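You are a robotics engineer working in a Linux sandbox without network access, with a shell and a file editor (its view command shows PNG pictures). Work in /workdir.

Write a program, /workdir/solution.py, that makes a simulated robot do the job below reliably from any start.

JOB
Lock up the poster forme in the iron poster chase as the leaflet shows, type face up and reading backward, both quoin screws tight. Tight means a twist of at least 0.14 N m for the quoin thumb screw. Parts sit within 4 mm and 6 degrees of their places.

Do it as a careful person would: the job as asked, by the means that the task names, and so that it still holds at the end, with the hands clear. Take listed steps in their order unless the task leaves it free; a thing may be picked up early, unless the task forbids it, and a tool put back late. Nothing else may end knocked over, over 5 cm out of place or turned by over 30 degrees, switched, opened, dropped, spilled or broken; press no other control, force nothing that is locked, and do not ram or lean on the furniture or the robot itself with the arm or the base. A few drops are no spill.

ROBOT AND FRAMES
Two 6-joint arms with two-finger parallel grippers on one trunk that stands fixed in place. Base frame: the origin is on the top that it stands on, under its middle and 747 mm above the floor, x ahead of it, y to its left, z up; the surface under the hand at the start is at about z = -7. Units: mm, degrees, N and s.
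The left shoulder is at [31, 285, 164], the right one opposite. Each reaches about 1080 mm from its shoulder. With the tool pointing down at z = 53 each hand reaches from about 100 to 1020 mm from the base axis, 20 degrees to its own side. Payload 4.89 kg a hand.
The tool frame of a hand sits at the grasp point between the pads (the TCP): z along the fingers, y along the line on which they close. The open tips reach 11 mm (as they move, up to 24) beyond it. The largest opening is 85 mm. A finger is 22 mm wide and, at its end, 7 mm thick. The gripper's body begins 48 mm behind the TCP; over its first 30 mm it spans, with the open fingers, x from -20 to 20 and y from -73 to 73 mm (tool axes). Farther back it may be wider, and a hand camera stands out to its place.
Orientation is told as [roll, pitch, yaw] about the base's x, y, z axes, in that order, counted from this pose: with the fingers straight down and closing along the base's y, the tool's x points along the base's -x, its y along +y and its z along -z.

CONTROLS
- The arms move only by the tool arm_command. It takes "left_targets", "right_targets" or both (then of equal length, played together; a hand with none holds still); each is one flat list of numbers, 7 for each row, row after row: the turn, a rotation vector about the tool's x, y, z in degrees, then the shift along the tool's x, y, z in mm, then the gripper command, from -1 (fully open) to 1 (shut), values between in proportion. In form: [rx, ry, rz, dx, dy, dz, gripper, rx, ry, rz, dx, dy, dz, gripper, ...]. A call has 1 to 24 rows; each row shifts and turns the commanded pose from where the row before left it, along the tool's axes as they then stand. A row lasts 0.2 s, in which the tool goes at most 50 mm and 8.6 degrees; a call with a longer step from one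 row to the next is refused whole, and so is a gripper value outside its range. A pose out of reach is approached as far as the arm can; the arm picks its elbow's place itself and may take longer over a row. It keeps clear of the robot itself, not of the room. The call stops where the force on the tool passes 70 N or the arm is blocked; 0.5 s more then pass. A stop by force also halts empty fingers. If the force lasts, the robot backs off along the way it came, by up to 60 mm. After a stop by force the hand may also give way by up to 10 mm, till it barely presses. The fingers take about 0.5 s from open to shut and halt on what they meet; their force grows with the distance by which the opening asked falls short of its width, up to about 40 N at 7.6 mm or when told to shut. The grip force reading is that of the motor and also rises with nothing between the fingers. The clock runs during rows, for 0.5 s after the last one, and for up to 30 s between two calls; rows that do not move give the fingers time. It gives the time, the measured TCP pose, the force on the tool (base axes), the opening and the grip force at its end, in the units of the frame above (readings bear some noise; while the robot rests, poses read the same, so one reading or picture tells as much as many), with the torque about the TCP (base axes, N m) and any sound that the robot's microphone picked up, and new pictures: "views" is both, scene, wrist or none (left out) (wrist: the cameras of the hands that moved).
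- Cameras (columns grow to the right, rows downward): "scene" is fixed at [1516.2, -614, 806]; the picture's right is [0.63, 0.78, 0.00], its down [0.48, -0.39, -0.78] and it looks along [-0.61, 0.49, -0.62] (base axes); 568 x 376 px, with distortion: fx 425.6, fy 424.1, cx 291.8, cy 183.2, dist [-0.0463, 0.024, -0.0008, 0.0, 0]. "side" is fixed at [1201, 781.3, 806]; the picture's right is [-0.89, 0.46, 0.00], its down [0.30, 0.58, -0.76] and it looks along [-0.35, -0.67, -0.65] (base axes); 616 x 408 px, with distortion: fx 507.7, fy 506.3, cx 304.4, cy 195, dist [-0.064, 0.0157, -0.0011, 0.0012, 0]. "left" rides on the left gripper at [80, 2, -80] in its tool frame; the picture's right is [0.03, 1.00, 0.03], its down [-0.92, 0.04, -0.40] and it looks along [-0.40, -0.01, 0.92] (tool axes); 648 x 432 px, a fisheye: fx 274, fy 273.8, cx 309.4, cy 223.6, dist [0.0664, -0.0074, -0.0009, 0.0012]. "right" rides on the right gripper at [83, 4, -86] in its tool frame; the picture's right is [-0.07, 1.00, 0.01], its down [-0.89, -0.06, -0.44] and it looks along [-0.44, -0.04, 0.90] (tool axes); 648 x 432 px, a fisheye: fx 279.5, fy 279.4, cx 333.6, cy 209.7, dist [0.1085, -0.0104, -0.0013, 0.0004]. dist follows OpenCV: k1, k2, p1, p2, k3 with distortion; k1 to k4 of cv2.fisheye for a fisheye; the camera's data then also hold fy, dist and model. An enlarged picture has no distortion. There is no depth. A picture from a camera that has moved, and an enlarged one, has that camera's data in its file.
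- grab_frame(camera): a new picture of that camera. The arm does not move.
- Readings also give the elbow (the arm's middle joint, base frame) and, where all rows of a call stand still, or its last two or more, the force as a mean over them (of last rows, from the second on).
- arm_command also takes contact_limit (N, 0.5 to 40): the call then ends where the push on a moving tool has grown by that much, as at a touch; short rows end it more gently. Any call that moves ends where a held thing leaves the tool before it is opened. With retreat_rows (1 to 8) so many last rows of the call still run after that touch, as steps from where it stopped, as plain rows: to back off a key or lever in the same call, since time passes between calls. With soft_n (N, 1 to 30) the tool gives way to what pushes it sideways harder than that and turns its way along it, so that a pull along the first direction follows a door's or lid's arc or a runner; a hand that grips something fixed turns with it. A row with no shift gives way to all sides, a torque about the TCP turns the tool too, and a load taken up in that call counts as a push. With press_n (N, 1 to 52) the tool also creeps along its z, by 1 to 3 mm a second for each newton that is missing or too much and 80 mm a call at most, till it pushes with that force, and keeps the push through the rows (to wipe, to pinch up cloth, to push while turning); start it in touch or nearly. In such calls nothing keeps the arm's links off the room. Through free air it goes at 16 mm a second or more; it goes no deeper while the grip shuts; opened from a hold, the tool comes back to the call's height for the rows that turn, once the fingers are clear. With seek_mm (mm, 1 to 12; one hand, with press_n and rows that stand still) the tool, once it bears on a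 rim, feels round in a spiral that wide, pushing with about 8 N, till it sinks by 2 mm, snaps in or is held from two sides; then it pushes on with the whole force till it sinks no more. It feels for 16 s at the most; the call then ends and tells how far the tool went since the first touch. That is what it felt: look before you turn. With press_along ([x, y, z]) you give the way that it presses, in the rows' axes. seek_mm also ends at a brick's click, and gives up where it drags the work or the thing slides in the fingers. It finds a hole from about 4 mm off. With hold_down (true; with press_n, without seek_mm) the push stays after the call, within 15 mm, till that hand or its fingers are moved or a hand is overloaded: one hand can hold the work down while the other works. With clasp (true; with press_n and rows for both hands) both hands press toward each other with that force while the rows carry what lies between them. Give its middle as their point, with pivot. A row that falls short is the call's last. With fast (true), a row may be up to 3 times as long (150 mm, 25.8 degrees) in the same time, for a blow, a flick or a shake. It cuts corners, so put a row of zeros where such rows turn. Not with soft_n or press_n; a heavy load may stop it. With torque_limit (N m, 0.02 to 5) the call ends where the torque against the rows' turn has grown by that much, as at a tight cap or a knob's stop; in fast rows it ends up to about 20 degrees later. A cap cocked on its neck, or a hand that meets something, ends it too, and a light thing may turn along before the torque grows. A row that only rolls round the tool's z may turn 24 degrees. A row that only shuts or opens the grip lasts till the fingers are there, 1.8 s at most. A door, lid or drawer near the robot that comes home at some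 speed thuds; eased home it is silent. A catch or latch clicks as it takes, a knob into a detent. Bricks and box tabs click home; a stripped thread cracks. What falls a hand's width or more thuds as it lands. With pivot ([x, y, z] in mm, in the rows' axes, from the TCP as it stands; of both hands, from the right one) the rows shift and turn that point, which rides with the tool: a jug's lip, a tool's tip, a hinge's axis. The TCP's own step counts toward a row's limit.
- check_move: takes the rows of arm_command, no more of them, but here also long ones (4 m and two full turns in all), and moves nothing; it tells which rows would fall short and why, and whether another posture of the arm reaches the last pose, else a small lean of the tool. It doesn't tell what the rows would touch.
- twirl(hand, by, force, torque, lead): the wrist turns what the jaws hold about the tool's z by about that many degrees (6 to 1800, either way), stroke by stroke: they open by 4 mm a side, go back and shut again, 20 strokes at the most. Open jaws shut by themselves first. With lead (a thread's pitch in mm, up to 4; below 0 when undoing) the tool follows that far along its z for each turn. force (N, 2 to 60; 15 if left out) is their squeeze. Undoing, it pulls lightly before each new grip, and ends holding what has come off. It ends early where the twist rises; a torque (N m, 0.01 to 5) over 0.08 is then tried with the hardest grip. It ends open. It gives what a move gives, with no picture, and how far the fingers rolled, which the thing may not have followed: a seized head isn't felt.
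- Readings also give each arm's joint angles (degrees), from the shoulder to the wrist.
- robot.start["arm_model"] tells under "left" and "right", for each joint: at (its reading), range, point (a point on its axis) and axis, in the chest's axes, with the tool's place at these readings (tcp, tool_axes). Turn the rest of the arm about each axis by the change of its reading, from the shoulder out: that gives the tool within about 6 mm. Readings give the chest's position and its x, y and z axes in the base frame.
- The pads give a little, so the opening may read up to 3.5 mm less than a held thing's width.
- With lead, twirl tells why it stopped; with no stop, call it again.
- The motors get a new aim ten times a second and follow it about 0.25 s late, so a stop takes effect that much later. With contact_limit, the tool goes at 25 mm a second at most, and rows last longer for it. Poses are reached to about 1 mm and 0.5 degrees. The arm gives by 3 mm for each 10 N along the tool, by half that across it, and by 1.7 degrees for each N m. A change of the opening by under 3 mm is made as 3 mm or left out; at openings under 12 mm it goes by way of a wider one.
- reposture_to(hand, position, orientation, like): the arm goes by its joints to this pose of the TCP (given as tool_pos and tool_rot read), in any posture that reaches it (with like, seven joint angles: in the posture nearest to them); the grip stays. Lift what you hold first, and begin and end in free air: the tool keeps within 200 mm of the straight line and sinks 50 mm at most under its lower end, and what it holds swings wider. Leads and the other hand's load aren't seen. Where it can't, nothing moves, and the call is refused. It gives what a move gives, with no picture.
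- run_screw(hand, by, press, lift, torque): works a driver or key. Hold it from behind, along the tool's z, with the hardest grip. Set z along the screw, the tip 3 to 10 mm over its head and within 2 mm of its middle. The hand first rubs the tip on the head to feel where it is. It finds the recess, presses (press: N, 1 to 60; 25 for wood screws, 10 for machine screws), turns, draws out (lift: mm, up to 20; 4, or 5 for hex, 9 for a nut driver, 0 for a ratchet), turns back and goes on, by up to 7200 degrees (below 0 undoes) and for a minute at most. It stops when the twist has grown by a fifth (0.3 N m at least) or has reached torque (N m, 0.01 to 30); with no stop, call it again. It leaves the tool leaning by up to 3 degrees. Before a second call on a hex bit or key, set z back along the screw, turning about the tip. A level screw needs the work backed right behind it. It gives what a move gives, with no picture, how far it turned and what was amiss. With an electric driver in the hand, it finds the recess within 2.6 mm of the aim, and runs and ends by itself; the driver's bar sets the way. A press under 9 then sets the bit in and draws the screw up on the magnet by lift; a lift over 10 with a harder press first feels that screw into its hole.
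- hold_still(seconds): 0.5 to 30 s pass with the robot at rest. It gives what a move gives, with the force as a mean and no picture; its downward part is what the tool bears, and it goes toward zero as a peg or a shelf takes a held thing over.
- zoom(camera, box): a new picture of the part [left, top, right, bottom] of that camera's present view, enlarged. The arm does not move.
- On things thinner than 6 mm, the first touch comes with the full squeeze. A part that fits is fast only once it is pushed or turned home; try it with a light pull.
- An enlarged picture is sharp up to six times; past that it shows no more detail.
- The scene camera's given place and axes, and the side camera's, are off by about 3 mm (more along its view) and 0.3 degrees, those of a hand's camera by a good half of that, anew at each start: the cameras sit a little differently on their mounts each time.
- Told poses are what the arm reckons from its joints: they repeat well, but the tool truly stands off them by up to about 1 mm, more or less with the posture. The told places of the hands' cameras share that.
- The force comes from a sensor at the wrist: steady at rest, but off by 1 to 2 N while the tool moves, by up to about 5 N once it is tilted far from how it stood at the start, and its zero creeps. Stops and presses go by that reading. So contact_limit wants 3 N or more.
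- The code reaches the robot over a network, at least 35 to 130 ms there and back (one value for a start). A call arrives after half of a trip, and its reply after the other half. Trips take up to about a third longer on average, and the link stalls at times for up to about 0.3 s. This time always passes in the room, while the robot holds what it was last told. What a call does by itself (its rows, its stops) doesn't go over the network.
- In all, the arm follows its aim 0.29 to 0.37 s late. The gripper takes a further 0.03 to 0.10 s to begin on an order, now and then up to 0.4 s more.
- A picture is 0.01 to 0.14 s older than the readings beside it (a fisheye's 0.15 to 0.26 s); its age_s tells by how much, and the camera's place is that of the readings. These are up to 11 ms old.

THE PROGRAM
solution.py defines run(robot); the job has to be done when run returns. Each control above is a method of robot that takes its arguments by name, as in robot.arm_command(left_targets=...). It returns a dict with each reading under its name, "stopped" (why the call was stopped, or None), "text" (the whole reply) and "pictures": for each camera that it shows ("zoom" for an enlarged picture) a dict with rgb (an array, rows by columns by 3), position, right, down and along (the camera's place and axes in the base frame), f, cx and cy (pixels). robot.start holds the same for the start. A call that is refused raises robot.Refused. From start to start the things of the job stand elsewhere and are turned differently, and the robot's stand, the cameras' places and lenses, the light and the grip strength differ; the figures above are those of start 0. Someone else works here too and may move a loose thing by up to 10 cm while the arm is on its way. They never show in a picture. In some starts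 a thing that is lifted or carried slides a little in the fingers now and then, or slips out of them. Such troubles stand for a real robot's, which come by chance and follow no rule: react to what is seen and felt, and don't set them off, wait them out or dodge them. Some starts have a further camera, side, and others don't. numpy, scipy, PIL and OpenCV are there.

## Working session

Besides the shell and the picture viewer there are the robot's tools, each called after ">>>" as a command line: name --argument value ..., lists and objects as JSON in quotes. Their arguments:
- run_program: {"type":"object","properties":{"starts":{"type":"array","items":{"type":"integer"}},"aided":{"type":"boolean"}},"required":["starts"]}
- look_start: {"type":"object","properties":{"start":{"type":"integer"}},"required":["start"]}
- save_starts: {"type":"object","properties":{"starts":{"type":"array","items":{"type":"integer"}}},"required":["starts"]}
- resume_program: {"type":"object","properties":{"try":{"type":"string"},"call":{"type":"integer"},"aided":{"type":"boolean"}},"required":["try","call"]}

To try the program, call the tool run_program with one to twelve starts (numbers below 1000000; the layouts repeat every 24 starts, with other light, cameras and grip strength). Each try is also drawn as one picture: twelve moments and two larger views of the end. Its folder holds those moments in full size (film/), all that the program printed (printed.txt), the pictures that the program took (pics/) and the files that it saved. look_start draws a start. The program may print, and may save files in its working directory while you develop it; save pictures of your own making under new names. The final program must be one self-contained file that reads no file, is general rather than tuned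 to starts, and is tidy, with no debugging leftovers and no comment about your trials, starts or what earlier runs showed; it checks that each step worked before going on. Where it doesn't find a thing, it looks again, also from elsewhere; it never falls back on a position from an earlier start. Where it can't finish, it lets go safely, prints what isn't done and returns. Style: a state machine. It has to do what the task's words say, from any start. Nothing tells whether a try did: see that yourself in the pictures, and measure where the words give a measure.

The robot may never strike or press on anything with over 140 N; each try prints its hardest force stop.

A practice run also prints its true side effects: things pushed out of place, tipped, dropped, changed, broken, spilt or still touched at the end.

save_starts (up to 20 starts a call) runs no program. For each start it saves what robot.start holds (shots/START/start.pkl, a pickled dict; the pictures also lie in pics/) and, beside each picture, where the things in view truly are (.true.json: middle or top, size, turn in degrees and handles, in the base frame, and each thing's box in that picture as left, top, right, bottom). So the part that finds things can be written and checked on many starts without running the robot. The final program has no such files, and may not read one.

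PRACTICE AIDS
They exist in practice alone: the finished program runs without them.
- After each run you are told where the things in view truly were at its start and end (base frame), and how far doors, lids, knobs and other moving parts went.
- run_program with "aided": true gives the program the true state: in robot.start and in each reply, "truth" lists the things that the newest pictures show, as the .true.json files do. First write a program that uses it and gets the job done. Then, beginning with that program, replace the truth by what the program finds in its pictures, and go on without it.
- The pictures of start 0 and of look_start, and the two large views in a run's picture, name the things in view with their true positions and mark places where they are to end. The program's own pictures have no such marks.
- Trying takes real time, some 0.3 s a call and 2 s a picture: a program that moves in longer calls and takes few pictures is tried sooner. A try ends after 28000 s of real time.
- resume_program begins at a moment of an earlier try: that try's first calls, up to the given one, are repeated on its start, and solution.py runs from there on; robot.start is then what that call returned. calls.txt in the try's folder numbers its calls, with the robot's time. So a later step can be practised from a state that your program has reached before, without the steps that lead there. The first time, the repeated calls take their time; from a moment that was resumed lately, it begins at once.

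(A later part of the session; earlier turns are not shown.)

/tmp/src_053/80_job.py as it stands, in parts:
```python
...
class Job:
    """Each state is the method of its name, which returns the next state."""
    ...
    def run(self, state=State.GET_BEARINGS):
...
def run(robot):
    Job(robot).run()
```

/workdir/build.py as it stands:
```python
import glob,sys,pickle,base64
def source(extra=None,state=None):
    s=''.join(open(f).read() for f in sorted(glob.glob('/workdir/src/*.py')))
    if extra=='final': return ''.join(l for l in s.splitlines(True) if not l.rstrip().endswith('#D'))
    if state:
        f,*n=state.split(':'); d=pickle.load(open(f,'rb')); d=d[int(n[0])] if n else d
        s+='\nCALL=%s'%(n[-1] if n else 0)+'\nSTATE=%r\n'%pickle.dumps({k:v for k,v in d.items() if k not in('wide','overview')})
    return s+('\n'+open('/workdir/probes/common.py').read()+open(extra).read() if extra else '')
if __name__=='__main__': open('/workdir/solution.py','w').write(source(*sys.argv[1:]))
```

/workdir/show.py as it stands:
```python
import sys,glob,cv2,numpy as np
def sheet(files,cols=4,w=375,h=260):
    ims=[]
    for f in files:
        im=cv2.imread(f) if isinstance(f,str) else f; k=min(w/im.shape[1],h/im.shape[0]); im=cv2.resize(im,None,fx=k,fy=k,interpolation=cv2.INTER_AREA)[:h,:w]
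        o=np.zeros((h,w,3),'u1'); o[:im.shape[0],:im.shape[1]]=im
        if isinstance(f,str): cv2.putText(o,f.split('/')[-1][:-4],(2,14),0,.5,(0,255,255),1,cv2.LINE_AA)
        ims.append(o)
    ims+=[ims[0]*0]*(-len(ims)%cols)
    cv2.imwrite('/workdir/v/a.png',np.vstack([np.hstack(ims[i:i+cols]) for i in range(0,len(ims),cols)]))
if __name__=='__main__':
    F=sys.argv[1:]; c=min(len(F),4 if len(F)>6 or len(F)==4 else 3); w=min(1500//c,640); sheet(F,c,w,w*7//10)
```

>>> run_program --starts '[319,320,321,322,323,324,325,326,336,337,340,351]'

```text
start 319: the program ran to its end; ended at 2354 s after 1151 calls; force stops 0; side effects: none; picture: runs/053_start319/film.png
truly, at the start (base frame, mm): poster letter p middle [968.0, -447.0, 3.0], turned 77.0 degrees; poster letter r middle [892.0, -274.0, 3.0], turned 71.0 degrees; poster letter i middle [940.0, -205.0, 3.0], turned 146.0 degrees; poster letter n middle [795.0, -358.0, 3.0], turned -83.0 degrees; poster letter t middle [756.0, -434.0, 3.0], turned -68.0 degrees; poster letter s middle [733.0, -304.0, 3.0], turned 141.0 degrees; poster letter a middle [853.0, -526.0, 3.0], turned 74.0 degrees; poster letter l middle [974.0, -358.0, 3.0], turned -88.0 degrees; poster letter e middle [901.0, -380.0, 3.0], turned -95.0 degrees; beech furniture stick middle [971.0, 286.0, -1.0], turned -156.0 degrees; beech furniture stick middle [722.0, -510.0, -1.0], turned -16.0 degrees; brass rule middle [849.0, 136.0, 3.0], turned -82.0 degrees; red side stick middle [864.0, 431.0, -1.0], turned 165.0 degrees; steel quoin middle [1052.0, -31.0, 3.0], turned 27.0 degrees; steel quoin middle [707.0, 149.0, 3.0], turned 92.0 degrees; quoin thumb screw middle [908.0, 224.0, 4.0], turned -166.0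 degrees
truly, at the end (base frame, mm): poster letter p middle [751.0, -50.0, 14.0], turned 86.0 degrees; poster letter r middle [749.0, -79.0, 14.0], turned 86.0 degrees; poster letter i middle [747.0, -101.0, 14.0], turned -94.0 degrees; poster letter n middle [745.0, -125.0, 14.0], turned 85.0 degrees; poster letter t middle [743.0, -154.0, 14.0], turned 85.0 degrees; poster letter s middle [810.0, -56.0, 14.0], turned 85.0 degrees; poster letter a middle [807.0, -91.0, 14.0], turned 85.0 degrees; poster letter l middle [805.0, -125.0, 14.0], turned 85.0 degrees; poster letter e middle [802.0, -156.0, 14.0], turned 85.0 degrees; beech furniture stick middle [838.0, -108.0, 11.0], turned 85.0 degrees; beech furniture stick middle [716.0, -99.0, 11.0], turned 86.0 degrees; brass rule middle [777.0, -103.0, 14.0], turned -95.0 degrees; red side stick middle [792.0, -29.0, 11.0], turned -5.0 degrees; steel quoin middle [856.0, -110.0, 14.0], turned 85.0 degrees; steel quoin middle [793.0, -12.0, 14.0], turned 175.0 degrees; quoin thumb screw middle [856.0, -110.0, 25.0], turned 34.0 degrees
Setback: the letter R is not where it was.
Setback: the right arm has no room where it is to go.
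The forme is locked up.

start 320: the program ran to its end; ended at 2159 s after 1114 calls; force stops 0; side effects: none; picture: runs/053_start320/film.png
truly, at the start (base frame, mm): poster letter p middle [949.0, -258.0, 5.0], turned 172.0 degrees; poster letter r middle [715.0, -261.0, 5.0], turned 31.0 degrees; poster letter i middle [813.0, -298.0, 5.0], turned -108.0 degrees; poster letter n middle [952.0, 9.0, 5.0], turned 62.0 degrees; poster letter t middle [1020.0, -399.0, 5.0], turned 84.0 degrees; poster letter s middle [1009.0, -181.0, 5.0], turned 135.0 degrees; poster letter a middle [790.0, -235.0, 5.0], turned 157.0 degrees; poster letter l middle [875.0, -359.0, 5.0], turned 96.0 degrees; poster letter e middle [713.0, -396.0, 5.0], turned -179.0 degrees; beech furniture stick middle [757.0, 209.0, 1.0], turned -99.0 degrees; beech furniture stick middle [803.0, 231.0, 1.0], turned 93.0 degrees; brass rule middle [874.0, -509.0, 5.0], turned 169.0 degrees; red side stick middle [686.0, 190.0, 1.0], turned 101.0 degrees; steel quoin middle [986.0, 186.0, 5.0], turned 151.0 degrees; steel quoin middle [967.0, 321.0, 5.0], turned 32.0 degrees; quoin thumb screw middle [765.0, 482.0, 7.0], turned -37.0 degrees
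truly, at the end (base frame, mm): poster letter p middle [736.0, 10.0, 16.0], turned 92.0 degrees; poster letter r middle [737.0, -20.0, 16.0], turned 92.0 degrees; poster letter i middle [737.0, -43.0, 16.0], turned -88.0 degrees; poster letter n middle [738.0, -66.0, 16.0], turned 92.0 degrees; poster letter t middle [739.0, -96.0, 16.0], turned 92.0 degrees; poster letter s middle [795.0, 10.0, 16.0], turned 92.0 degrees; poster letter a middle [796.0, -26.0, 16.0], turned 92.0 degrees; poster letter l middle [798.0, -60.0, 16.0], turned 92.0 degrees; poster letter e middle [799.0, -92.0, 16.0], turned 92.0 degrees; beech furniture stick middle [830.0, -39.0, 13.0], turned 92.0 degrees; beech furniture stick middle [705.0, -44.0, 13.0], turned -88.0 degrees; brass rule middle [767.0, -41.0, 16.0], turned -88.0 degrees; red side stick middle [776.0, 35.0, 13.0], turned -179.0 degrees; steel quoin middle [773.0, 52.0, 17.0], turned 1.0 degrees; steel quoin middle [848.0, -39.0, 17.0], turned -89.0 degrees; quoin thumb screw middle [848.0, -39.0, 28.0], turned 90.0 degrees
Setback: the beech stick is not where it was.
Setback: the fingers met something beside the letter A.
The forme is locked up.

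start 321: the program ran to its end; ended at 1454 s after 763 calls; force stops 0; side effects: none; picture: runs/053_start321/film.png
truly, at the start (base frame, mm): poster letter p middle [340.0, -228.0, 7.0], turned 91.0 degrees; poster letter r middle [204.0, -398.0, 7.0], turned 176.0 degrees; poster letter i middle [304.0, -334.0, 7.0], turned -1.0 degrees; poster letter n middle [509.0, -456.0, 7.0], turned -139.0 degrees; poster letter t middle [246.0, -296.0, 7.0], turned 11.0 degrees; poster letter s middle [227.0, -196.0, 7.0], turned -74.0 degrees; poster letter a middle [385.0, -305.0, 7.0], turned -173.0 degrees; poster letter l middle [388.0, -433.0, 7.0], turned 102.0 degrees; poster letter e middle [390.0, -159.0, 7.0], turned -58.0 degrees; beech furniture stick middle [971.0, -325.0, 3.0], turned -17.0 degrees; beech furniture stick middle [655.0, -469.0, 3.0], turned -71.0 degrees; brass rule middle [819.0, -319.0, 7.0], turned 19.0 degrees; red side stick middle [845.0, -126.0, 3.0], turned 4.0 degrees; steel quoin middle [881.0, -411.0, 7.0], turned 169.0 degrees; steel quoin middle [108.0, -284.0, 7.0], turned -35.0 degrees; quoin thumb screw middle [769.0, -172.0, 9.0], turned 133.0 degrees
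truly, at the end (base frame, mm): poster letter p middle [597.0, -198.0, 18.0], turned 4.0 degrees; poster letter r middle [569.0, -200.0, 18.0], turned 4.0 degrees; poster letter i middle [547.0, -202.0, 18.0], turned 4.0 degrees; poster letter n middle [524.0, -203.0, 18.0], turned 4.0 degrees; poster letter t middle [495.0, -205.0, 18.0], turned 4.0 degrees; poster letter s middle [599.0, -255.0, 18.0], turned 4.0 degrees; poster letter a middle [565.0, -258.0, 18.0], turned 4.0 degrees; poster letter l middle [532.0, -260.0, 18.0], turned 4.0 degrees; poster letter e middle [502.0, -262.0, 18.0], turned 4.0 degrees; beech furniture stick middle [545.0, -171.0, 15.0], turned 4.0 degrees; beech furniture stick middle [553.0, -290.0, 15.0], turned 4.0 degrees; brass rule middle [549.0, -230.0, 18.0], turned 4.0 degrees; red side stick middle [622.0, -236.0, 15.0], turned 94.0 degrees; steel quoin middle [554.0, -308.0, 18.0], turned -177.0 degrees; steel quoin middle [640.0, -234.0, 18.0], turned -87.0 degrees; quoin thumb screw middle [640.0, -234.0, 29.0], turned -137.0 degrees
Setback: the letter N does not lie as it was thought to.
The forme is locked up.

start 322: the program ran to its end; ended at 1678 s after 871 calls; force stops 0; side effects: none; picture: runs/053_start322/film.png
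truly, at the start (base frame, mm): poster letter p middle [740.0, -526.0, 10.0], turned -71.0 degrees; poster letter r middle [637.0, -303.0, 10.0], turned 91.0 degrees; poster letter i middle [667.0, -375.0, 10.0], turned 61.0 degrees; poster letter n middle [743.0, -316.0, 10.0], turned -91.0 degrees; poster letter t middle [805.0, -429.0, 10.0], turned -1.0 degrees; poster letter s middle [654.0, -198.0, 10.0], turned -92.0 degrees; poster letter a middle [729.0, -231.0, 10.0], turned -137.0 degrees; poster letter l middle [965.0, -207.0, 10.0], turned -2.0 degrees; poster letter e middle [639.0, -487.0, 10.0], turned -88.0 degrees; beech furniture stick middle [843.0, 476.0, 6.0], turned -32.0 degrees; beech furniture stick middle [759.0, 185.0, 6.0], turned 82.0 degrees; brass rule middle [988.0, 15.0, 10.0], turned 65.0 degrees; red side stick middle [688.0, 224.0, 6.0], turned 75.0 degrees; steel quoin middle [960.0, 206.0, 10.0], turned 24.0 degrees; steel quoin middle [889.0, -432.0, 10.0], turned 100.0 degrees; quoin thumb screw middle [926.0, 57.0, 11.0], turned -29.0 degrees
truly, at the end (base frame, mm): poster letter p middle [711.0, 6.0, 22.0], turned 83.0 degrees; poster letter r middle [707.0, -27.0, 22.0], turned 83.0 degrees; poster letter i middle [704.0, -52.0, 22.0], turned 83.0 degrees; poster letter n middle [701.0, -78.0, 22.0], turned 83.0 degrees; poster letter t middle [697.0, -111.0, 22.0], turned 83.0 degrees; poster letter s middle [776.0, -5.0, 22.0], turned 83.0 degrees; poster letter a middle [771.0, -44.0, 22.0], turned 83.0 degrees; poster letter l middle [767.0, -82.0, 22.0], turned 83.0 degrees; poster letter e middle [763.0, -116.0, 22.0], turned 83.0 degrees; beech furniture stick middle [805.0, -64.0, 18.0], turned -97.0 degrees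; beech furniture stick middle [669.0, -48.0, 18.0], turned 83.0 degrees; brass rule middle [737.0, -56.0, 22.0], turned 83.0 degrees; red side stick middle [759.0, 26.0, 18.0], turned -7.0 degrees; steel quoin middle [762.0, 46.0, 23.0], turned -8.0 degrees; steel quoin middle [826.0, -67.0, 23.0], turned -98.0 degrees; quoin thumb screw middle [762.0, 46.0, 35.0], turned -103.0 degrees
Setback: the letter T is not where it was.
The forme is locked up.

start 323: the program ran to its end; ended at 2248 s after 1096 calls; force stops 0; side effects: none; picture: runs/053_start323/film.png
truly, at the start (base frame, mm): poster letter p middle [683.0, -612.0, 2.0], turned 57.0 degrees; poster letter r middle [849.0, -420.0, 2.0], turned 150.0 degrees; poster letter i middle [1073.0, -326.0, 2.0], turned -16.0 degrees; poster letter n middle [748.0, -485.0, 2.0], turned 90.0 degrees; poster letter t middle [819.0, -314.0, 2.0], turned 170.0 degrees; poster letter s middle [952.0, -126.0, 2.0], turned -137.0 degrees; poster letter a middle [943.0, -360.0, 2.0], turned 74.0 degrees; poster letter l middle [985.0, -197.0, 2.0], turned 78.0 degrees; poster letter e middle [734.0, -380.0, 2.0], turned 144.0 degrees; beech furniture stick middle [920.0, 368.0, -1.0], turned -126.0 degrees; beech furniture stick middle [957.0, 56.0, -1.0], turned -160.0 degrees; brass rule middle [797.0, 117.0, 2.0], turned 89.0 degrees; red side stick middle [737.0, 248.0, -1.0], turned -84.0 degrees; steel quoin middle [946.0, 179.0, 3.0], turned -24.0 degrees; steel quoin middle [871.0, -531.0, 3.0], turned 173.0 degrees; quoin thumb screw middle [743.0, 84.0, 4.0], turned 124.0 degrees
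truly, at the end (base frame, mm): poster letter p middle [742.0, -78.0, 14.0], turned 88.0 degrees; poster letter r middle [742.0, -108.0, 14.0], turned 88.0 degrees; poster letter i middle [741.0, -131.0, 14.0], turned 88.0 degrees; poster letter n middle [740.0, -155.0, 14.0], turned 88.0 degrees; poster letter t middle [739.0, -186.0, 14.0], turned 88.0 degrees; poster letter s middle [803.0, -82.0, 14.0], turned 88.0 degrees; poster letter a middle [801.0, -119.0, 14.0], turned 88.0 degrees; poster letter l middle [800.0, -153.0, 14.0], turned 88.0 degrees; poster letter e middle [800.0, -185.0, 14.0], turned 88.0 degrees; beech furniture stick middle [708.0, -130.0, 10.0], turned 88.0 degrees; beech furniture stick middle [834.0, -134.0, 10.0], turned -92.0 degrees; brass rule middle [771.0, -132.0, 14.0], turned 88.0 degrees; red side stick middle [784.0, -55.0, 10.0], turned 177.0 degrees; steel quoin middle [785.0, -38.0, 14.0], turned -3.0 degrees; steel quoin middle [853.0, -135.0, 14.0], turned -93.0 degrees; quoin thumb screw middle [853.0, -135.0, 26.0], turned -19.0 degrees
Setback: the letter P has slipped out of the jaws.
The forme is locked up.

start 324: the program ran to its end; ended at 2048 s after 1086 calls; force stops 0; side effects: none; picture: runs/053_start324/film.png
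truly, at the start (base frame, mm): poster letter p middle [682.0, -136.0, 5.0], turned -136.0 degrees; poster letter r middle [966.0, -192.0, 5.0], turned 152.0 degrees; poster letter i middle [769.0, -133.0, 5.0], turned 114.0 degrees; poster letter n middle [861.0, -150.0, 5.0], turned -114.0 degrees; poster letter t middle [953.0, 109.0, 5.0], turned -97.0 degrees; poster letter s middle [757.0, -335.0, 5.0], turned 77.0 degrees; poster letter a middle [685.0, -328.0, 5.0], turned -164.0 degrees; poster letter l middle [780.0, -238.0, 5.0], turned 35.0 degrees; poster letter e middle [1046.0, -246.0, 5.0], turned 8.0 degrees; beech furniture stick middle [814.0, 558.0, 1.0], turned -10.0 degrees; beech furniture stick middle [771.0, 250.0, 1.0], turned 29.0 degrees; brass rule middle [952.0, 12.0, 5.0], turned 123.0 degrees; red side stick middle [727.0, -470.0, 1.0], turned 141.0 degrees; steel quoin middle [970.0, 270.0, 5.0], turned -107.0 degrees; steel quoin middle [690.0, 277.0, 5.0], turned 75.0 degrees; quoin thumb screw middle [692.0, 421.0, 6.0], turned 94.0 degrees
truly, at the end (base frame, mm): poster letter p middle [728.0, 58.0, 17.0], turned 88.0 degrees; poster letter r middle [727.0, 26.0, 17.0], turned 88.0 degrees; poster letter i middle [726.0, 1.0, 17.0], turned -92.0 degrees; poster letter n middle [725.0, -24.0, 17.0], turned 88.0 degrees; poster letter t middle [724.0, -56.0, 17.0], turned 88.0 degrees; poster letter s middle [791.0, 53.0, 17.0], turned 88.0 degrees; poster letter a middle [790.0, 14.0, 17.0], turned 88.0 degrees; poster letter l middle [789.0, -22.0, 17.0], turned 88.0 degrees; poster letter e middle [788.0, -56.0, 17.0], turned 88.0 degrees; beech furniture stick middle [824.0, -2.0, 13.0], turned -92.0 degrees; beech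 furniture stick middle [691.0, 2.0, 13.0], turned 88.0 degrees; brass rule middle [758.0, 0.0, 17.0], turned 88.0 degrees; red side stick middle [771.0, 81.0, 13.0], turned -2.0 degrees; steel quoin middle [844.0, -3.0, 17.0], turned -93.0 degrees; steel quoin middle [773.0, 100.0, 17.0], turned -3.0 degrees; quoin thumb screw middle [844.0, -3.0, 29.0], turned 5.0 degrees
Setback: the beech stick is not where it was.
Setback: the side stick is not where it was.
The forme is locked up.

start 325: the program ran to its end; ended at 2009 s after 1068 calls; force stops 0; side effects: none; picture: runs/053_start325/film.png
truly, at the start (base frame, mm): poster letter p middle [856.0, -563.0, 7.0], turned 129.0 degrees; poster letter r middle [741.0, -281.0, 7.0], turned 124.0 degrees; poster letter i middle [672.0, -278.0, 7.0], turned 166.0 degrees; poster letter n middle [880.0, -357.0, 7.0], turned 96.0 degrees; poster letter t middle [952.0, -412.0, 7.0], turned -13.0 degrees; poster letter s middle [814.0, -235.0, 7.0], turned -6.0 degrees; poster letter a middle [951.0, -171.0, 7.0], turned -148.0 degrees; poster letter l middle [923.0, -285.0, 7.0], turned -49.0 degrees; poster letter e middle [973.0, -66.0, 7.0], turned -44.0 degrees; beech furniture stick middle [702.0, 409.0, 4.0], turned -93.0 degrees; beech furniture stick middle [698.0, 212.0, 4.0], turned 102.0 degrees; brass rule middle [932.0, 432.0, 7.0], turned -76.0 degrees; red side stick middle [1028.0, 105.0, 4.0], turned -70.0 degrees; steel quoin middle [874.0, 214.0, 8.0], turned 88.0 degrees; steel quoin middle [773.0, -433.0, 8.0], turned -170.0 degrees; quoin thumb screw middle [741.0, 104.0, 9.0], turned -145.0 degrees
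truly, at the end (base frame, mm): poster letter p middle [736.0, 2.0, 19.0], turned 91.0 degrees; poster letter r middle [737.0, -29.0, 19.0], turned 91.0 degrees; poster letter i middle [738.0, -53.0, 19.0], turned -89.0 degrees; poster letter n middle [738.0, -77.0, 19.0], turned 91.0 degrees; poster letter t middle [739.0, -108.0, 19.0], turned 91.0 degrees; poster letter s middle [798.0, 1.0, 19.0], turned 91.0 degrees; poster letter a middle [799.0, -36.0, 19.0], turned 91.0 degrees; poster letter l middle [800.0, -72.0, 19.0], turned 91.0 degrees; poster letter e middle [801.0, -105.0, 19.0], turned 91.0 degrees; beech furniture stick middle [704.0, -53.0, 16.0], turned -89.0 degrees; beech furniture stick middle [833.0, -50.0, 16.0], turned -89.0 degrees; brass rule middle [769.0, -52.0, 19.0], turned 91.0 degrees; red side stick middle [778.0, 27.0, 16.0], turned -179.0 degrees; steel quoin middle [778.0, 46.0, 20.0], turned -179.0 degrees; steel quoin middle [853.0, -50.0, 20.0], turned 90.0 degrees; quoin thumb screw middle [778.0, 46.0, 31.0], turned 90.0 degrees
The forme is locked up.

start 326: the program ran to its end; ended at 2050 s after 1039 calls; force stops 0; side effects: none; picture: runs/053_start326/film.png
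truly, at the start (base frame, mm): poster letter p middle [661.0, -225.0, 7.0], turned -35.0 degrees; poster letter r middle [760.0, -462.0, 7.0], turned -154.0 degrees; poster letter i middle [836.0, -372.0, 7.0], turned -48.0 degrees; poster letter n middle [732.0, -253.0, 7.0], turned -18.0 degrees; poster letter t middle [828.0, -231.0, 7.0], turned -31.0 degrees; poster letter s middle [954.0, -60.0, 7.0], turned 92.0 degrees; poster letter a middle [694.0, -326.0, 7.0], turned 79.0 degrees; poster letter l middle [837.0, -508.0, 7.0], turned 38.0 degrees; poster letter e middle [1002.0, -202.0, 7.0], turned -43.0 degrees; beech furniture stick middle [941.0, 42.0, 3.0], turned -58.0 degrees; beech furniture stick middle [701.0, 419.0, 3.0], turned 50.0 degrees; brass rule middle [787.0, 206.0, 7.0], turned 119.0 degrees; red side stick middle [709.0, 187.0, 3.0], turned -87.0 degrees; steel quoin middle [982.0, 162.0, 7.0], turned 0.0 degrees; steel quoin middle [679.0, -506.0, 7.0], turned 91.0 degrees; quoin thumb screw middle [665.0, 308.0, 9.0], turned -171.0 degrees
truly, at the end (base frame, mm): poster letter p middle [712.0, -15.0, 19.0], turned 88.0 degrees; poster letter r middle [711.0, -46.0, 19.0], turned 88.0 degrees; poster letter i middle [711.0, -70.0, 19.0], turned 88.0 degrees; poster letter n middle [710.0, -94.0, 19.0], turned 88.0 degrees; poster letter t middle [709.0, -125.0, 19.0], turned 88.0 degrees; poster letter s middle [774.0, -20.0, 19.0], turned 88.0 degrees; poster letter a middle [773.0, -57.0, 19.0], turned 88.0 degrees; poster letter l middle [772.0, -92.0, 19.0], turned 88.0 degrees; poster letter e middle [771.0, -125.0, 19.0], turned 88.0 degrees; beech furniture stick middle [806.0, -73.0, 15.0], turned -92.0 degrees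; beech furniture stick middle [677.0, -69.0, 15.0], turned 88.0 degrees; brass rule middle [742.0, -70.0, 19.0], turned 88.0 degrees; red side stick middle [756.0, 7.0, 15.0], turned 178.0 degrees; steel quoin middle [754.0, 26.0, 19.0], turned 178.0 degrees; steel quoin middle [825.0, -73.0, 19.0], turned -93.0 degrees; quoin thumb screw middle [754.0, 26.0, 31.0], turned -48.0 degrees
The forme is locked up.

start 336: the program ran to its end; ended at 2312 s after 1202 calls; force stops 0; side effects: none; picture: runs/053_start336/film.png
truly, at the start (base frame, mm): poster letter p middle [978.0, 9.0, 5.0], turned -169.0 degrees; poster letter r middle [1035.0, -88.0, 5.0], turned -88.0 degrees; poster letter i middle [1070.0, -278.0, 5.0], turned -137.0 degrees; poster letter n middle [797.0, -385.0, 5.0], turned 136.0 degrees; poster letter t middle [814.0, -306.0, 5.0], turned -156.0 degrees; poster letter s middle [717.0, -246.0, 5.0], turned -169.0 degrees; poster letter a middle [882.0, -384.0, 5.0], turned 33.0 degrees; poster letter l middle [749.0, -311.0, 5.0], turned -66.0 degrees; poster letter e middle [889.0, -196.0, 5.0], turned 155.0 degrees; beech furniture stick middle [864.0, 286.0, 2.0], turned 176.0 degrees; beech furniture stick middle [680.0, 167.0, 2.0], turned -79.0 degrees; brass rule middle [911.0, 153.0, 5.0], turned -2.0 degrees; red side stick middle [782.0, 174.0, 2.0], turned -79.0 degrees; steel quoin middle [731.0, 226.0, 6.0], turned -74.0 degrees; steel quoin middle [788.0, -524.0, 6.0], turned -110.0 degrees; quoin thumb screw middle [654.0, 497.0, 7.0], turned 153.0 degrees
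truly, at the end (base frame, mm): poster letter p middle [737.0, -13.0, 18.0], turned 96.0 degrees; poster letter r middle [740.0, -45.0, 18.0], turned 96.0 degrees; poster letter i middle [743.0, -70.0, 18.0], turned -84.0 degrees; poster letter n middle [746.0, -95.0, 18.0], turned 96.0 degrees; poster letter t middle [749.0, -127.0, 18.0], turned 96.0 degrees; poster letter s middle [801.0, -9.0, 18.0], turned 96.0 degrees; poster letter a middle [805.0, -47.0, 18.0], turned 96.0 degrees; poster letter l middle [809.0, -84.0, 18.0], turned 96.0 degrees; poster letter e middle [813.0, -118.0, 18.0], turned 96.0 degrees; beech furniture stick middle [708.0, -73.0, 14.0], turned 96.0 degrees; beech furniture stick middle [841.0, -59.0, 14.0], turned 96.0 degrees; brass rule middle [775.0, -66.0, 18.0], turned -84.0 degrees; red side stick middle [777.0, 16.0, 14.0], turned -174.0 degrees; steel quoin middle [776.0, 35.0, 18.0], turned 5.0 degrees; steel quoin middle [862.0, -57.0, 18.0], turned 95.0 degrees; quoin thumb screw middle [862.0, -57.0, 30.0], turned -87.0 degrees
Setback: the right arm has no room where it is to go.
Setback: there is no room round the rule.
The forme is locked up.

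start 337: the program ran to its end; ended at 1798 s after 946 calls; force stops 0; side effects: none; picture: runs/053_start337/film.png
truly, at the start (base frame, mm): poster letter p middle [766.0, -448.0, 5.0], turned -128.0 degrees; poster letter r middle [670.0, -425.0, 5.0], turned 149.0 degrees; poster letter i middle [584.0, -414.0, 5.0], turned 16.0 degrees; poster letter n middle [925.0, -373.0, 5.0], turned -164.0 degrees; poster letter t middle [871.0, -471.0, 5.0], turned -175.0 degrees; poster letter s middle [608.0, -338.0, 5.0], turned -81.0 degrees; poster letter a middle [767.0, -316.0, 5.0], turned 176.0 degrees; poster letter l middle [883.0, -216.0, 5.0], turned -127.0 degrees; poster letter e middle [837.0, -327.0, 5.0], turned -10.0 degrees; beech furniture stick middle [715.0, 72.0, 1.0], turned -94.0 degrees; beech furniture stick middle [765.0, 91.0, 1.0], turned -82.0 degrees; brass rule middle [711.0, -590.0, 5.0], turned -30.0 degrees; red side stick middle [662.0, 193.0, 1.0], turned 102.0 degrees; steel quoin middle [989.0, -84.0, 5.0], turned 120.0 degrees; steel quoin middle [654.0, 369.0, 5.0], turned 164.0 degrees; quoin thumb screw middle [868.0, -128.0, 7.0], turned -48.0 degrees
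truly, at the end (base frame, mm): poster letter p middle [661.0, -111.0, 17.0], turned 86.0 degrees; poster letter r middle [658.0, -143.0, 17.0], turned 86.0 degrees; poster letter i middle [656.0, -168.0, 17.0], turned -94.0 degrees; poster letter n middle [654.0, -194.0, 17.0], turned 86.0 degrees; poster letter t middle [652.0, -227.0, 17.0], turned 86.0 degrees; poster letter s middle [725.0, -119.0, 17.0], turned 86.0 degrees; poster letter a middle [722.0, -158.0, 17.0], turned 86.0 degrees; poster letter l middle [720.0, -195.0, 17.0], turned 86.0 degrees; poster letter e middle [717.0, -229.0, 17.0], turned 86.0 degrees; beech furniture stick middle [756.0, -176.0, 14.0], turned -94.0 degrees; beech furniture stick middle [621.0, -166.0, 14.0], turned -94.0 degrees; brass rule middle [689.0, -171.0, 17.0], turned 86.0 degrees; red side stick middle [707.0, -89.0, 14.0], turned 176.0 degrees; steel quoin middle [708.0, -69.0, 18.0], turned -5.0 degrees; steel quoin middle [777.0, -177.0, 18.0], turned -95.0 degrees; quoin thumb screw middle [777.0, -177.0, 30.0], turned -22.0 degrees
Setback: the letter L is not where it was.
The forme is locked up.

start 340: the program ran to its end; ended at 1813 s after 1018 calls; force stops 0; side effects: none; picture: runs/053_start340/film.png
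truly, at the start (base frame, mm): poster letter p middle [647.0, -447.0, 2.0], turned -139.0 degrees; poster letter r middle [916.0, -357.0, 2.0], turned 9.0 degrees; poster letter i middle [997.0, -376.0, 2.0], turned 48.0 degrees; poster letter n middle [932.0, -49.0, 2.0], turned -152.0 degrees; poster letter t middle [799.0, -350.0, 2.0], turned -91.0 degrees; poster letter s middle [738.0, -449.0, 2.0], turned 9.0 degrees; poster letter a middle [940.0, -226.0, 2.0], turned 7.0 degrees; poster letter l middle [1054.0, -251.0, 2.0], turned -172.0 degrees; poster letter e middle [707.0, -357.0, 2.0], turned 131.0 degrees; beech furniture stick middle [865.0, 426.0, -1.0], turned -7.0 degrees; beech furniture stick middle [733.0, 161.0, -1.0], turned 86.0 degrees; brass rule middle [826.0, 146.0, 2.0], turned 83.0 degrees; red side stick middle [689.0, 176.0, -1.0], turned 82.0 degrees; steel quoin middle [958.0, 154.0, 3.0], turned 156.0 degrees; steel quoin middle [809.0, -573.0, 3.0], turned 128.0 degrees; quoin thumb screw middle [777.0, 178.0, 4.0], turned 68.0 degrees
truly, at the end (base frame, mm): poster letter p middle [716.0, -53.0, 15.0], turned 86.0 degrees; poster letter r middle [714.0, -86.0, 15.0], turned 86.0 degrees; poster letter i middle [712.0, -111.0, 15.0], turned 86.0 degrees; poster letter n middle [710.0, -137.0, 15.0], turned 86.0 degrees; poster letter t middle [708.0, -169.0, 15.0], turned 86.0 degrees; poster letter s middle [781.0, -61.0, 15.0], turned 86.0 degrees; poster letter a middle [778.0, -100.0, 15.0], turned 86.0 degrees; poster letter l middle [775.0, -137.0, 15.0], turned 86.0 degrees; poster letter e middle [773.0, -172.0, 15.0], turned 86.0 degrees; beech furniture stick middle [812.0, -118.0, 11.0], turned 86.0 degrees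; beech furniture stick middle [677.0, -108.0, 11.0], turned -94.0 degrees; brass rule middle [744.0, -113.0, 15.0], turned 86.0 degrees; red side stick middle [761.0, -31.0, 11.0], turned -4.0 degrees; steel quoin middle [763.0, -11.0, 15.0], turned -5.0 degrees; steel quoin middle [833.0, -119.0, 15.0], turned -95.0 degrees; quoin thumb screw middle [833.0, -119.0, 28.0], turned 49.0 degrees
The forme is locked up.

start 351: the program ran to its end; ended at 613 s after 278 calls; force stops 0; side effects: none; picture: runs/053_start351/film.png
truly, at the start (base frame, mm): poster letter p middle [874.0, -364.0, 9.0], turned 130.0 degrees; poster letter r middle [666.0, -331.0, 9.0], turned -155.0 degrees; poster letter i middle [703.0, -466.0, 9.0], turned 160.0 degrees; poster letter n middle [704.0, -248.0, 9.0], turned -164.0 degrees; poster letter t middle [884.0, -442.0, 9.0], turned 75.0 degrees; poster letter s middle [641.0, -250.0, 9.0], turned 95.0 degrees; poster letter a middle [928.0, -105.0, 9.0], turned -156.0 degrees; poster letter l middle [905.0, -252.0, 9.0], turned 146.0 degrees; poster letter e middle [829.0, -259.0, 9.0], turned -79.0 degrees; beech furniture stick middle [962.0, 66.0, 6.0], turned 154.0 degrees; beech furniture stick middle [708.0, 138.0, 6.0], turned 70.0 degrees; brass rule middle [855.0, 427.0, 9.0], turned -138.0 degrees; red side stick middle [610.0, 166.0, 6.0], turned 97.0 degrees; steel quoin middle [834.0, 249.0, 10.0], turned -150.0 degrees; steel quoin middle [784.0, -566.0, 10.0], turned 154.0 degrees; quoin thumb screw middle [615.0, 332.0, 11.0], turned 68.0 degrees
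truly, at the end (base frame, mm): poster letter p middle [874.0, -364.0, 9.0], turned 130.0 degrees; poster letter r middle [666.0, -331.0, 9.0], turned -155.0 degrees; poster letter i middle [703.0, -466.0, 9.0], turned 160.0 degrees; poster letter n middle [677.0, -119.0, 21.0], turned 93.0 degrees; poster letter t middle [679.0, -150.0, 21.0], turned 93.0 degrees; poster letter s middle [641.0, -250.0, 9.0], turned 95.0 degrees; poster letter a middle [928.0, -105.0, 9.0], turned -156.0 degrees; poster letter l middle [905.0, -252.0, 9.0], turned 146.0 degrees; poster letter e middle [829.0, -259.0, 9.0], turned -79.0 degrees; beech furniture stick middle [869.0, -16.0, 6.0], turned 93.0 degrees; beech furniture stick middle [643.0, -95.0, 17.0], turned 93.0 degrees; brass rule middle [934.0, 319.0, 9.0], turned -159.0 degrees; red side stick middle [610.0, 166.0, 6.0], turned 97.0 degrees; steel quoin middle [834.0, 249.0, 10.0], turned -150.0 degrees; steel quoin middle [784.0, -566.0, 10.0], turned 154.0 degrees; quoin thumb screw middle [615.0, 332.0, 11.0], turned 68.0 degrees
Setback: the beech stick has slipped out of the jaws.
Setback: the beech stick is not where it was.
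Setback: the letter N does not lie as it was thought to.
Setback: the letter I is out of reach.
Setback: the letter I is out of reach.
Setback: the letter I is out of reach.
Not done: the letter I is not in its place; the letter R is not in its place; the letter P is not in its place; the rule is not in its place; the letter E is not in its place; the letter L is not in its place; the letter A is not in its place; the letter S is not in its place; the beech stick is not in its place; the side stick is not in its place; the quoin is not in its place; the quoin is not in its place; the screw is not in its place; the screw is not in its place; a screw is not tight; a screw is not tight.
```

View /workdir/runs/053_start351/film.png

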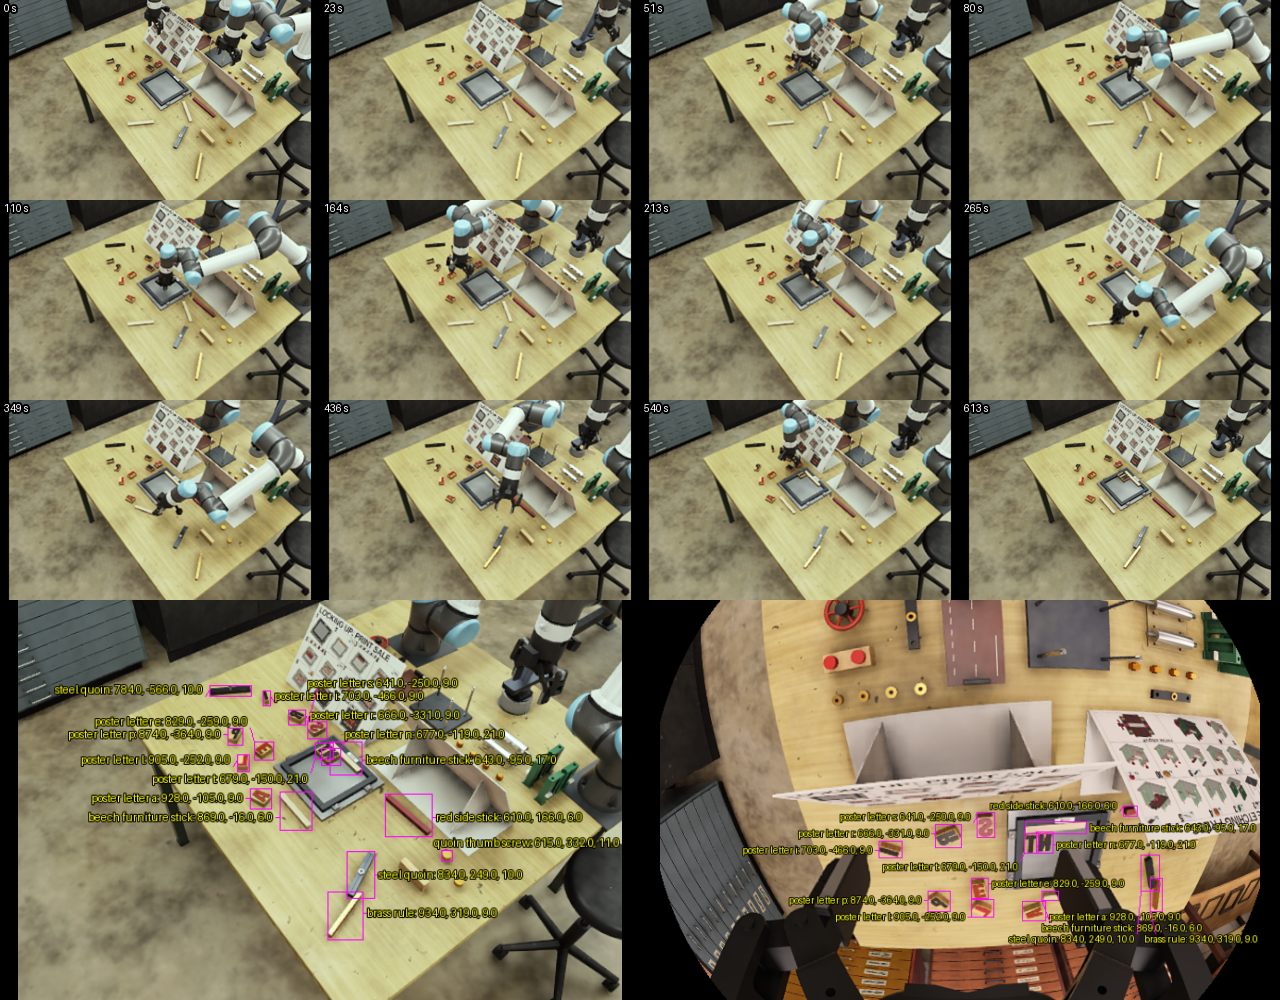

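```bash
cd /workdir && cp solution.py /tmp/solution_053.py && ls runs/053_start351 && ls runs/053_start351/pics | grep png | head -40 | tr '\n' ' ' && tail -15 runs/053_start351/calls.txt | cut -c1-200 && cat src/65_raking.py
```

```text
calls.txt
film
film.png
pics
printed.txt
solution.py
000_left.png 000_right.png 000_scene.png 000_side.png 003_scene.png 004_side.png 006_right.png 008_left.png 012_right.png 015_left.png 021_zoom.png 026_zoom.png 030_zoom.png 034_zoom.png 046_zoom.png 050_zoom.png 055_zoom.png 060_zoom.png 073_zoom.png 077_zoom.png 080_zoom.png 084_zoom.png 087_zoom.png 091_zoom.png 099_zoom.png 102_zoom.png 114_zoom.png 125_zoom.png 130_zoom.png 140_zoom.png 144_zoom.png 148_zoom.png 152_zoom.png 159_zoom.png 162_zoom.png 174_zoom.png 178_zoom.png 182_zoom.png 186_zoom.png 195_zoom.png 264 576.9 s arm_command
265 578.2 s arm_command
266 579.2 s arm_command
267 580.2 s arm_command
268 582.9 s arm_command
269 586.5 s arm_command
270 587.8 s arm_command
271 589.4 s arm_command
272 591.0 s arm_command
273 592.1 s arm_command
274 592.2 s zoom
275 606.4 s arm_command
276 610.1 s arm_command
277 611.7 s arm_command
278 613.0 s arm_command
# ----------------------------------------------------------------------------
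# Bringing in parts that no hand can take: with the finger tips, or with a stick
# ----------------------------------------------------------------------------
RAKES = {"side stick": 0, "beech stick": 5, "rule": 45, "quoin": 55}
FINGER_BLADE = Box(shift(Z * (tip_reach(0) - 19)) @ turn(Y * -90), np.array([19, FINGER_THICKNESS, FINGER_WIDTH / 2]))
RUN_UP, STRIDE, STRIDES = 7.0, 16.0, 9
STRETCH = 1045.0  # from a shoulder, over the bench
DOUBTS = [(0, 0.14), (-2j, 0.14), (2j, 0.14), (0, 0.05), (0, 0.33)]  # errors of aim, with angles of friction


@dataclass
class Stroke:
    """The tool goes `way` from `start`, which should bring the part to `end`, nearer by `gain`."""
    arm: Arm
    part: Part
    start: np.ndarray
    way: np.ndarray
    end: np.ndarray
    gain: float


@dataclass
class Slabs:
    """Many rectangles seen from above, in complex numbers: their middles, directions and half diagonals."""
    middle: np.ndarray
    facing: np.ndarray
    half: np.ndarray

    def __getitem__(self, which):
        return Slabs(self.middle[which], self.facing[which], self.half[which])

    def nearest(self, point):
        local = (point - self.middle) / self.facing
        return self.middle + self.facing * (np.clip(local.real, -self.half.real, self.half.real)
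                                            + 1j * np.clip(local.imag, -self.half.imag, self.half.imag))

    def extent(self, way):
        local = way / self.facing
        return np.abs(local.real) * self.half.real + np.abs(local.imag) * self.half.imag

    def overlaps(self, other):
        """The four normals that could part each pair, pointing away from the other, and the overlap along each."""
        normals = np.array([self.facing, 1j * self.facing, other.facing, 1j * other.facing])
        apart = ((self.middle - other.middle) / normals).real
        return normals * np.copysign(1, apart), self.extent(normals) + other.extent(normals) - np.abs(apart)


def shove(slabs, boss, blades, friction):
    """Push each slab with its blade along the real axis; returns its shift and its turn after each stride.

    Each blade is a pair: what is low enough to meet the slab, and what meets a boss of that radius on its middle.
    """
    slabs, blades, each = replace(slabs), replace(blades), np.arange(len(slabs.half))
    inertia, track = 0.8 * np.abs(slabs.half) ** 2, []
    for _ in range(8 * STRIDES + 1):
        track.append([slabs.middle, slabs.facing])
        blades.middle = blades.middle + STRIDE / 8
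        soles, gap = blades[:, 0], slabs.middle - blades[:, 1].nearest(slabs.middle)
        way = np.angle(gap) - np.clip(np.angle(gap), -friction, friction)
        slabs.middle = slabs.middle + np.maximum(boss - np.abs(gap), 0) * np.exp(1j * way)
        normals, depths = slabs.overlaps(soles)
        side = depths.argmin(0)
        normal, depth = normals[side, each], np.maximum(depths.min(0), 0)
        corner = np.where(side < 2, soles.nearest(1e4 * normal), slabs.nearest(-1e4 * normal))
        swing = 1j * (slabs.nearest(soles.nearest(corner)) - slabs.middle)
        force = 1 - swing * swing.real / (inertia + np.abs(swing) ** 2)
        force = normal * np.exp(1j * np.clip(np.angle(force / normal), -friction, friction))
        spin = (force * swing.conj()).real / inertia
        amount = depth / ((force + swing * spin) / normal).real
        slabs.middle, slabs.facing = slabs.middle + amount * force, slabs.facing * np.exp(1j * amount * spin)
    middles, facings = np.transpose(track[::8], (1, 2, 0))
    return middles - middles[:, :1], np.angle(facings / facings[:, :1], deg=True)


def rake_grasps(rake):
    """Pairs of like grasps, at one end of a long part and at the other."""
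    length, width, _ = 2 * rake.shape.solids[0].half
    inset = 10 + RAKES[rake.kind] / 3
    return [[Grasp(turn(Z * end) @ shift(X * (inset - length / 2)) @ bite(width, 2.5, -tilt, flip), width, 0.0)
             for end in (0, 180)] for tilt, flip in ((10, 0), (10, 180), (32, 0), (32, 180), (52, 180))]


def blade_of(rake, hold):
    """A held rake as a box in the tool's frame, with its x toward the free end."""
    box = rake.shape.solids[0].at(hold)
    return Box(box.pose @ turn(Z * 180 * (box.pose[:3, 0] @ box.pose[:3, 3] < 0)), box.half)


class Raking:
    def __init__(self, planner):
        self.planner, self.rig, self.bench = planner, planner.rig, planner.bench
        self.idle = Counter()  # how often each rake has been taken up since the last stroke

    @cached_property
    def easy_spots(self):
        """Where on the open bench a hand can come straight down."""
        spots = lattice(np.arange(-600, 601, 15), np.arange(-330, 241, 15), [0]).reshape(-1, 3)
        spots = np.insert(carry(self.bench.chase, spots)[:, :2], 2, self.bench.top, 1)
        spots = spots[np.min([box.distance(spots) for box in self.bench.fixtures()], 0) > 40]
        easy = np.zeros(len(spots), bool)
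        for arm in self.rig.arms:
            space = self.rig.space(arm, self.bench.parts)
            postures = arm.linkage.postures(flats(*spots.T, 0) @ bite(30, 2.5)) * [1, 1, 1, 1, 1, 0]
            easy |= np.median([space.arm_room(postures + [0, 0, 0, 0, 0, roll]) for roll in (-90, 0, 90)], 0) > 14
        return cKDTree(spots[easy, :2])

    def remoteness(self, part, poses):
        """How far a part is from the easy spots; what lies beyond the arms' stretch counts all the more."""
        ends = part.shape.hull.pose[:3, 3] + np.outer([0, -1, 1], X) * max(part.shape.size[0] / 2 - 25, 0)
        points = placed_balls(poses.reshape(-1, 4, 4), np.insert(ends, 3, 0, 1))[..., :2]
        distances = self.easy_spots.query(points)[0]
        beyond = cdist(points[:, 0], [arm.linkage.shoulder[:2] for arm in self.rig.arms]).min(1) - STRETCH
        return (0.6 * distances[:, 0] + 0.4 * distances.min(1) + 2 * np.maximum(beyond, 0)).reshape(poses.shape[:-2])

    def candidates(self, part, blade):
        """Strokes of a blade from all sides: the heading of each, its first tool pose, the part and the blade."""
        stand = part.pose @ inverse(part.rest)
        half = np.ptp(carry(part.rest, part.shape.points), axis=0)[:2] @ [0.5, 0.5j]
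        tools, soles = [], []
        by_a_card = any(one.solids[1].distance(part.hull.points(30)).min() < 60 for one in self.bench.cards)
        clearance = 7.5 if by_a_card else 4.5
        for pitch in (0, 20, 34, 47, 60, 75, 90, 110):
            tool = turn(Y * pitch) @ shift(X * -blade.half[0]) @ inverse(blade.pose)
            tools.append(shift(Z * (clearance - blade.at(tool).points(1e3)[:, 2].min())) @ tool)
            points = blade.at(tools[-1]).points(3)
            lows = [points[points[:, 2] < height + 1, :2] for height in (LOW, BOSS_TOP)]
            soles.append([[(low.max(0) + sign * low.min(0)) @ [0.5, 0.5j] for low in lows] for sign in (1, -1)])
        yaws = np.arange(0, 360, 15)
        ahead = self.remoteness(part, np.array([shift(50 * toward(yaw)) @ part.pose for yaw in yaws]))
        yaws = yaws[ahead < self.remoteness(part, part.pose) + 8]
        sides = (0, 180, 90, -90, 72, -72, 108, -108)
        which, side, yaw, share = lattice(range(len(tools)), sides, yaws, range(-4, 5)).reshape(-1, 4).T
        ease = np.where((abs(side) > 90) & (which < 3), 0.5, 1)  # drawn at a low pitch, it may wedge on the part
        (centre, sole), facing = np.array(soles)[which].swapaxes(0, 1), np.exp(1j * np.radians([side, side]).T)
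        slabs = Slabs(0j * yaw, np.exp(1j * np.radians(heading(stand[:, 0]) - yaw)), half + 0 * yaw)
        tips = 0.22j * share * np.maximum(slabs.extent(1j), 36) - 260
        blades = Slabs(tips[:, None] + facing * centre, facing, sole)
        for _ in range(12):
            tips += np.maximum(-slabs.overlaps(blades[:, 0])[1].min(0) - RUN_UP, 0)
            blades.middle = tips[:, None] + facing * centre
        starts = flats(*part.middle[:2], self.bench.top, yaw) @ flats(tips.real, tips.imag, 0, side)
        found = yaw, starts @ np.array(tools)[which], slabs, blades, ease
        return [values[tips.real < 60] for values in found]

    def outcomes(self, part, yaws, slabs, blades, error, friction):
        """The part's pose after each stride of each stroke."""
        boss = BOSS_RADIUS * (part.kind == "quoin")
        moved, turned = shove(slabs, boss, replace(blades, middle=blades.middle + error), friction)
        moved = moved * np.exp(1j * np.radians(yaws))[:, None]
        return shift(part.middle) @ flats(moved.real, moved.imag, 0, turned) @ shift(-part.middle) @ part.pose

    def stroke(self, arm, part, rake=None, hold=None, margin=8.0):
        """The stroke that helps a part most, with a rake held so or with the shut fingers; None if none does."""
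        blade = blade_of(rake, hold) if rake else FINGER_BLADE
        opening, space = 2 * blade.half[1] * bool(rake), self.rig.space(arm, [part, rake])
        found = self.candidates(part, blade)
        free = space.arm_room(arm.linkage.postures(found[1]), opening) > margin
        if not free.any():
            return None
        yaws, starts, slabs, blades, ease = (values[free] for values in found)
        ends = np.array([self.outcomes(part, yaws, slabs, blades, *doubt) for doubt in DOUBTS])
        lengths = STRIDE * np.arange(STRIDES + 1)
        gains = ease[:, None] * (self.remoteness(part, part.pose) - self.remoteness(part, ends).max(0) - 0.05 * lengths)
        outline, best = np.insert(part.shape.hull.points(12), 3, 0, 1), None
        beside = [box for box in (*BASES, *space.tall, *space.low) if box.distance(part.middle) < 260]
        for index in np.argsort(-gains.max(1))[spread_out(len(gains), 100)]:
            points = placed_balls(ends[0, index], outline)[..., :3]
            room = np.min([box.distance(points) for box in beside] + [20 + 0 * points[..., 0]], 0)
            worth = gains[index] + 5 * (room.mean(1) - room[0].mean())
            worth *= np.cumprod((room.min(1) > min(room[0].min() - 1, 5)) & self.bench.supports(points.mean(1)))
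            if worth.max() > (best.gain if best else 6):
                tools = np.array([shift(Z * HOVER), *(shift(toward(yaws[index]) * s) for s in lengths)]) @ starts[index]
                free = space.arm_room(arm.linkage.postures(tools), opening) > margin
                free &= space.tip_room(tools, [*fingers(opening), *(rake.boxes(hold) if rake else [])]) > 3
                worth *= np.cumprod(free)[1:]
                step = worth.argmax()
                if worth[step] > (best.gain if best else 6):
                    way = toward(yaws[index]) * lengths[step]
                    best = Stroke(arm, part, starts[index], way, ends[0, index, step], worth[step])
        return best

    def nudges(self, part):
        """The best stroke of each hand's shut fingers, if it has one."""
        return filter(None, (self.stroke(arm, part) for arm in self.rig.arms))

    def next_move(self, part, margin, gain):
        """The move that takes a rake for a part, or lays one ready; None if no rake gains that much."""
        rakes = [one for one in self.bench.loose([part])
                 if one.kind in RAKES and self.idle[one] < 5 and self.planner.in_reach(one)]
        moves, uses = [], {}
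        for rake in rakes:
            key = rake if norm(rake.middle - part.middle) < 320 else rake.kind
            if key not in uses:
                uses[key] = []
                for arm, pair in itertools.product(self.rig.arms, rake_grasps(rake)):
                    stroke = self.stroke(arm, part, rake, inverse(pair[0].pose), margin)
                    if stroke and stroke.gain > gain:
                        cost = 12 * RAKES[rake.kind] - 2 * stroke.gain - 250 * self.planner.in_reach(part, stroke.end)
                        uses[key] += [(cost + 3000 / stroke.gain, arm, grasp, None) for grasp in pair]
            if uses[key]:
                moves += filter(None, [self.planner.move_toward(rake, sorted(uses[key], key=first))])
        move = min(moves, key=lambda one: one.cost, default=None)
        if move:
            self.idle[move.part] += 1
        return move
```

```bash
cd /workdir && cat > probes/upto.py <<'E'
def main(robot):
    Job(robot).run()

_note=note
def note(job,state):
    _note(job,state)
    if _n[0]>290 and state.name=='CHOOSE' and not job.busy_arm: raise Exception('enough')
E
python build.py probes/upto.py && python show.py runs/053_start351/pics/{073,077,080}_zoom.png
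```

```text
(no output)
```

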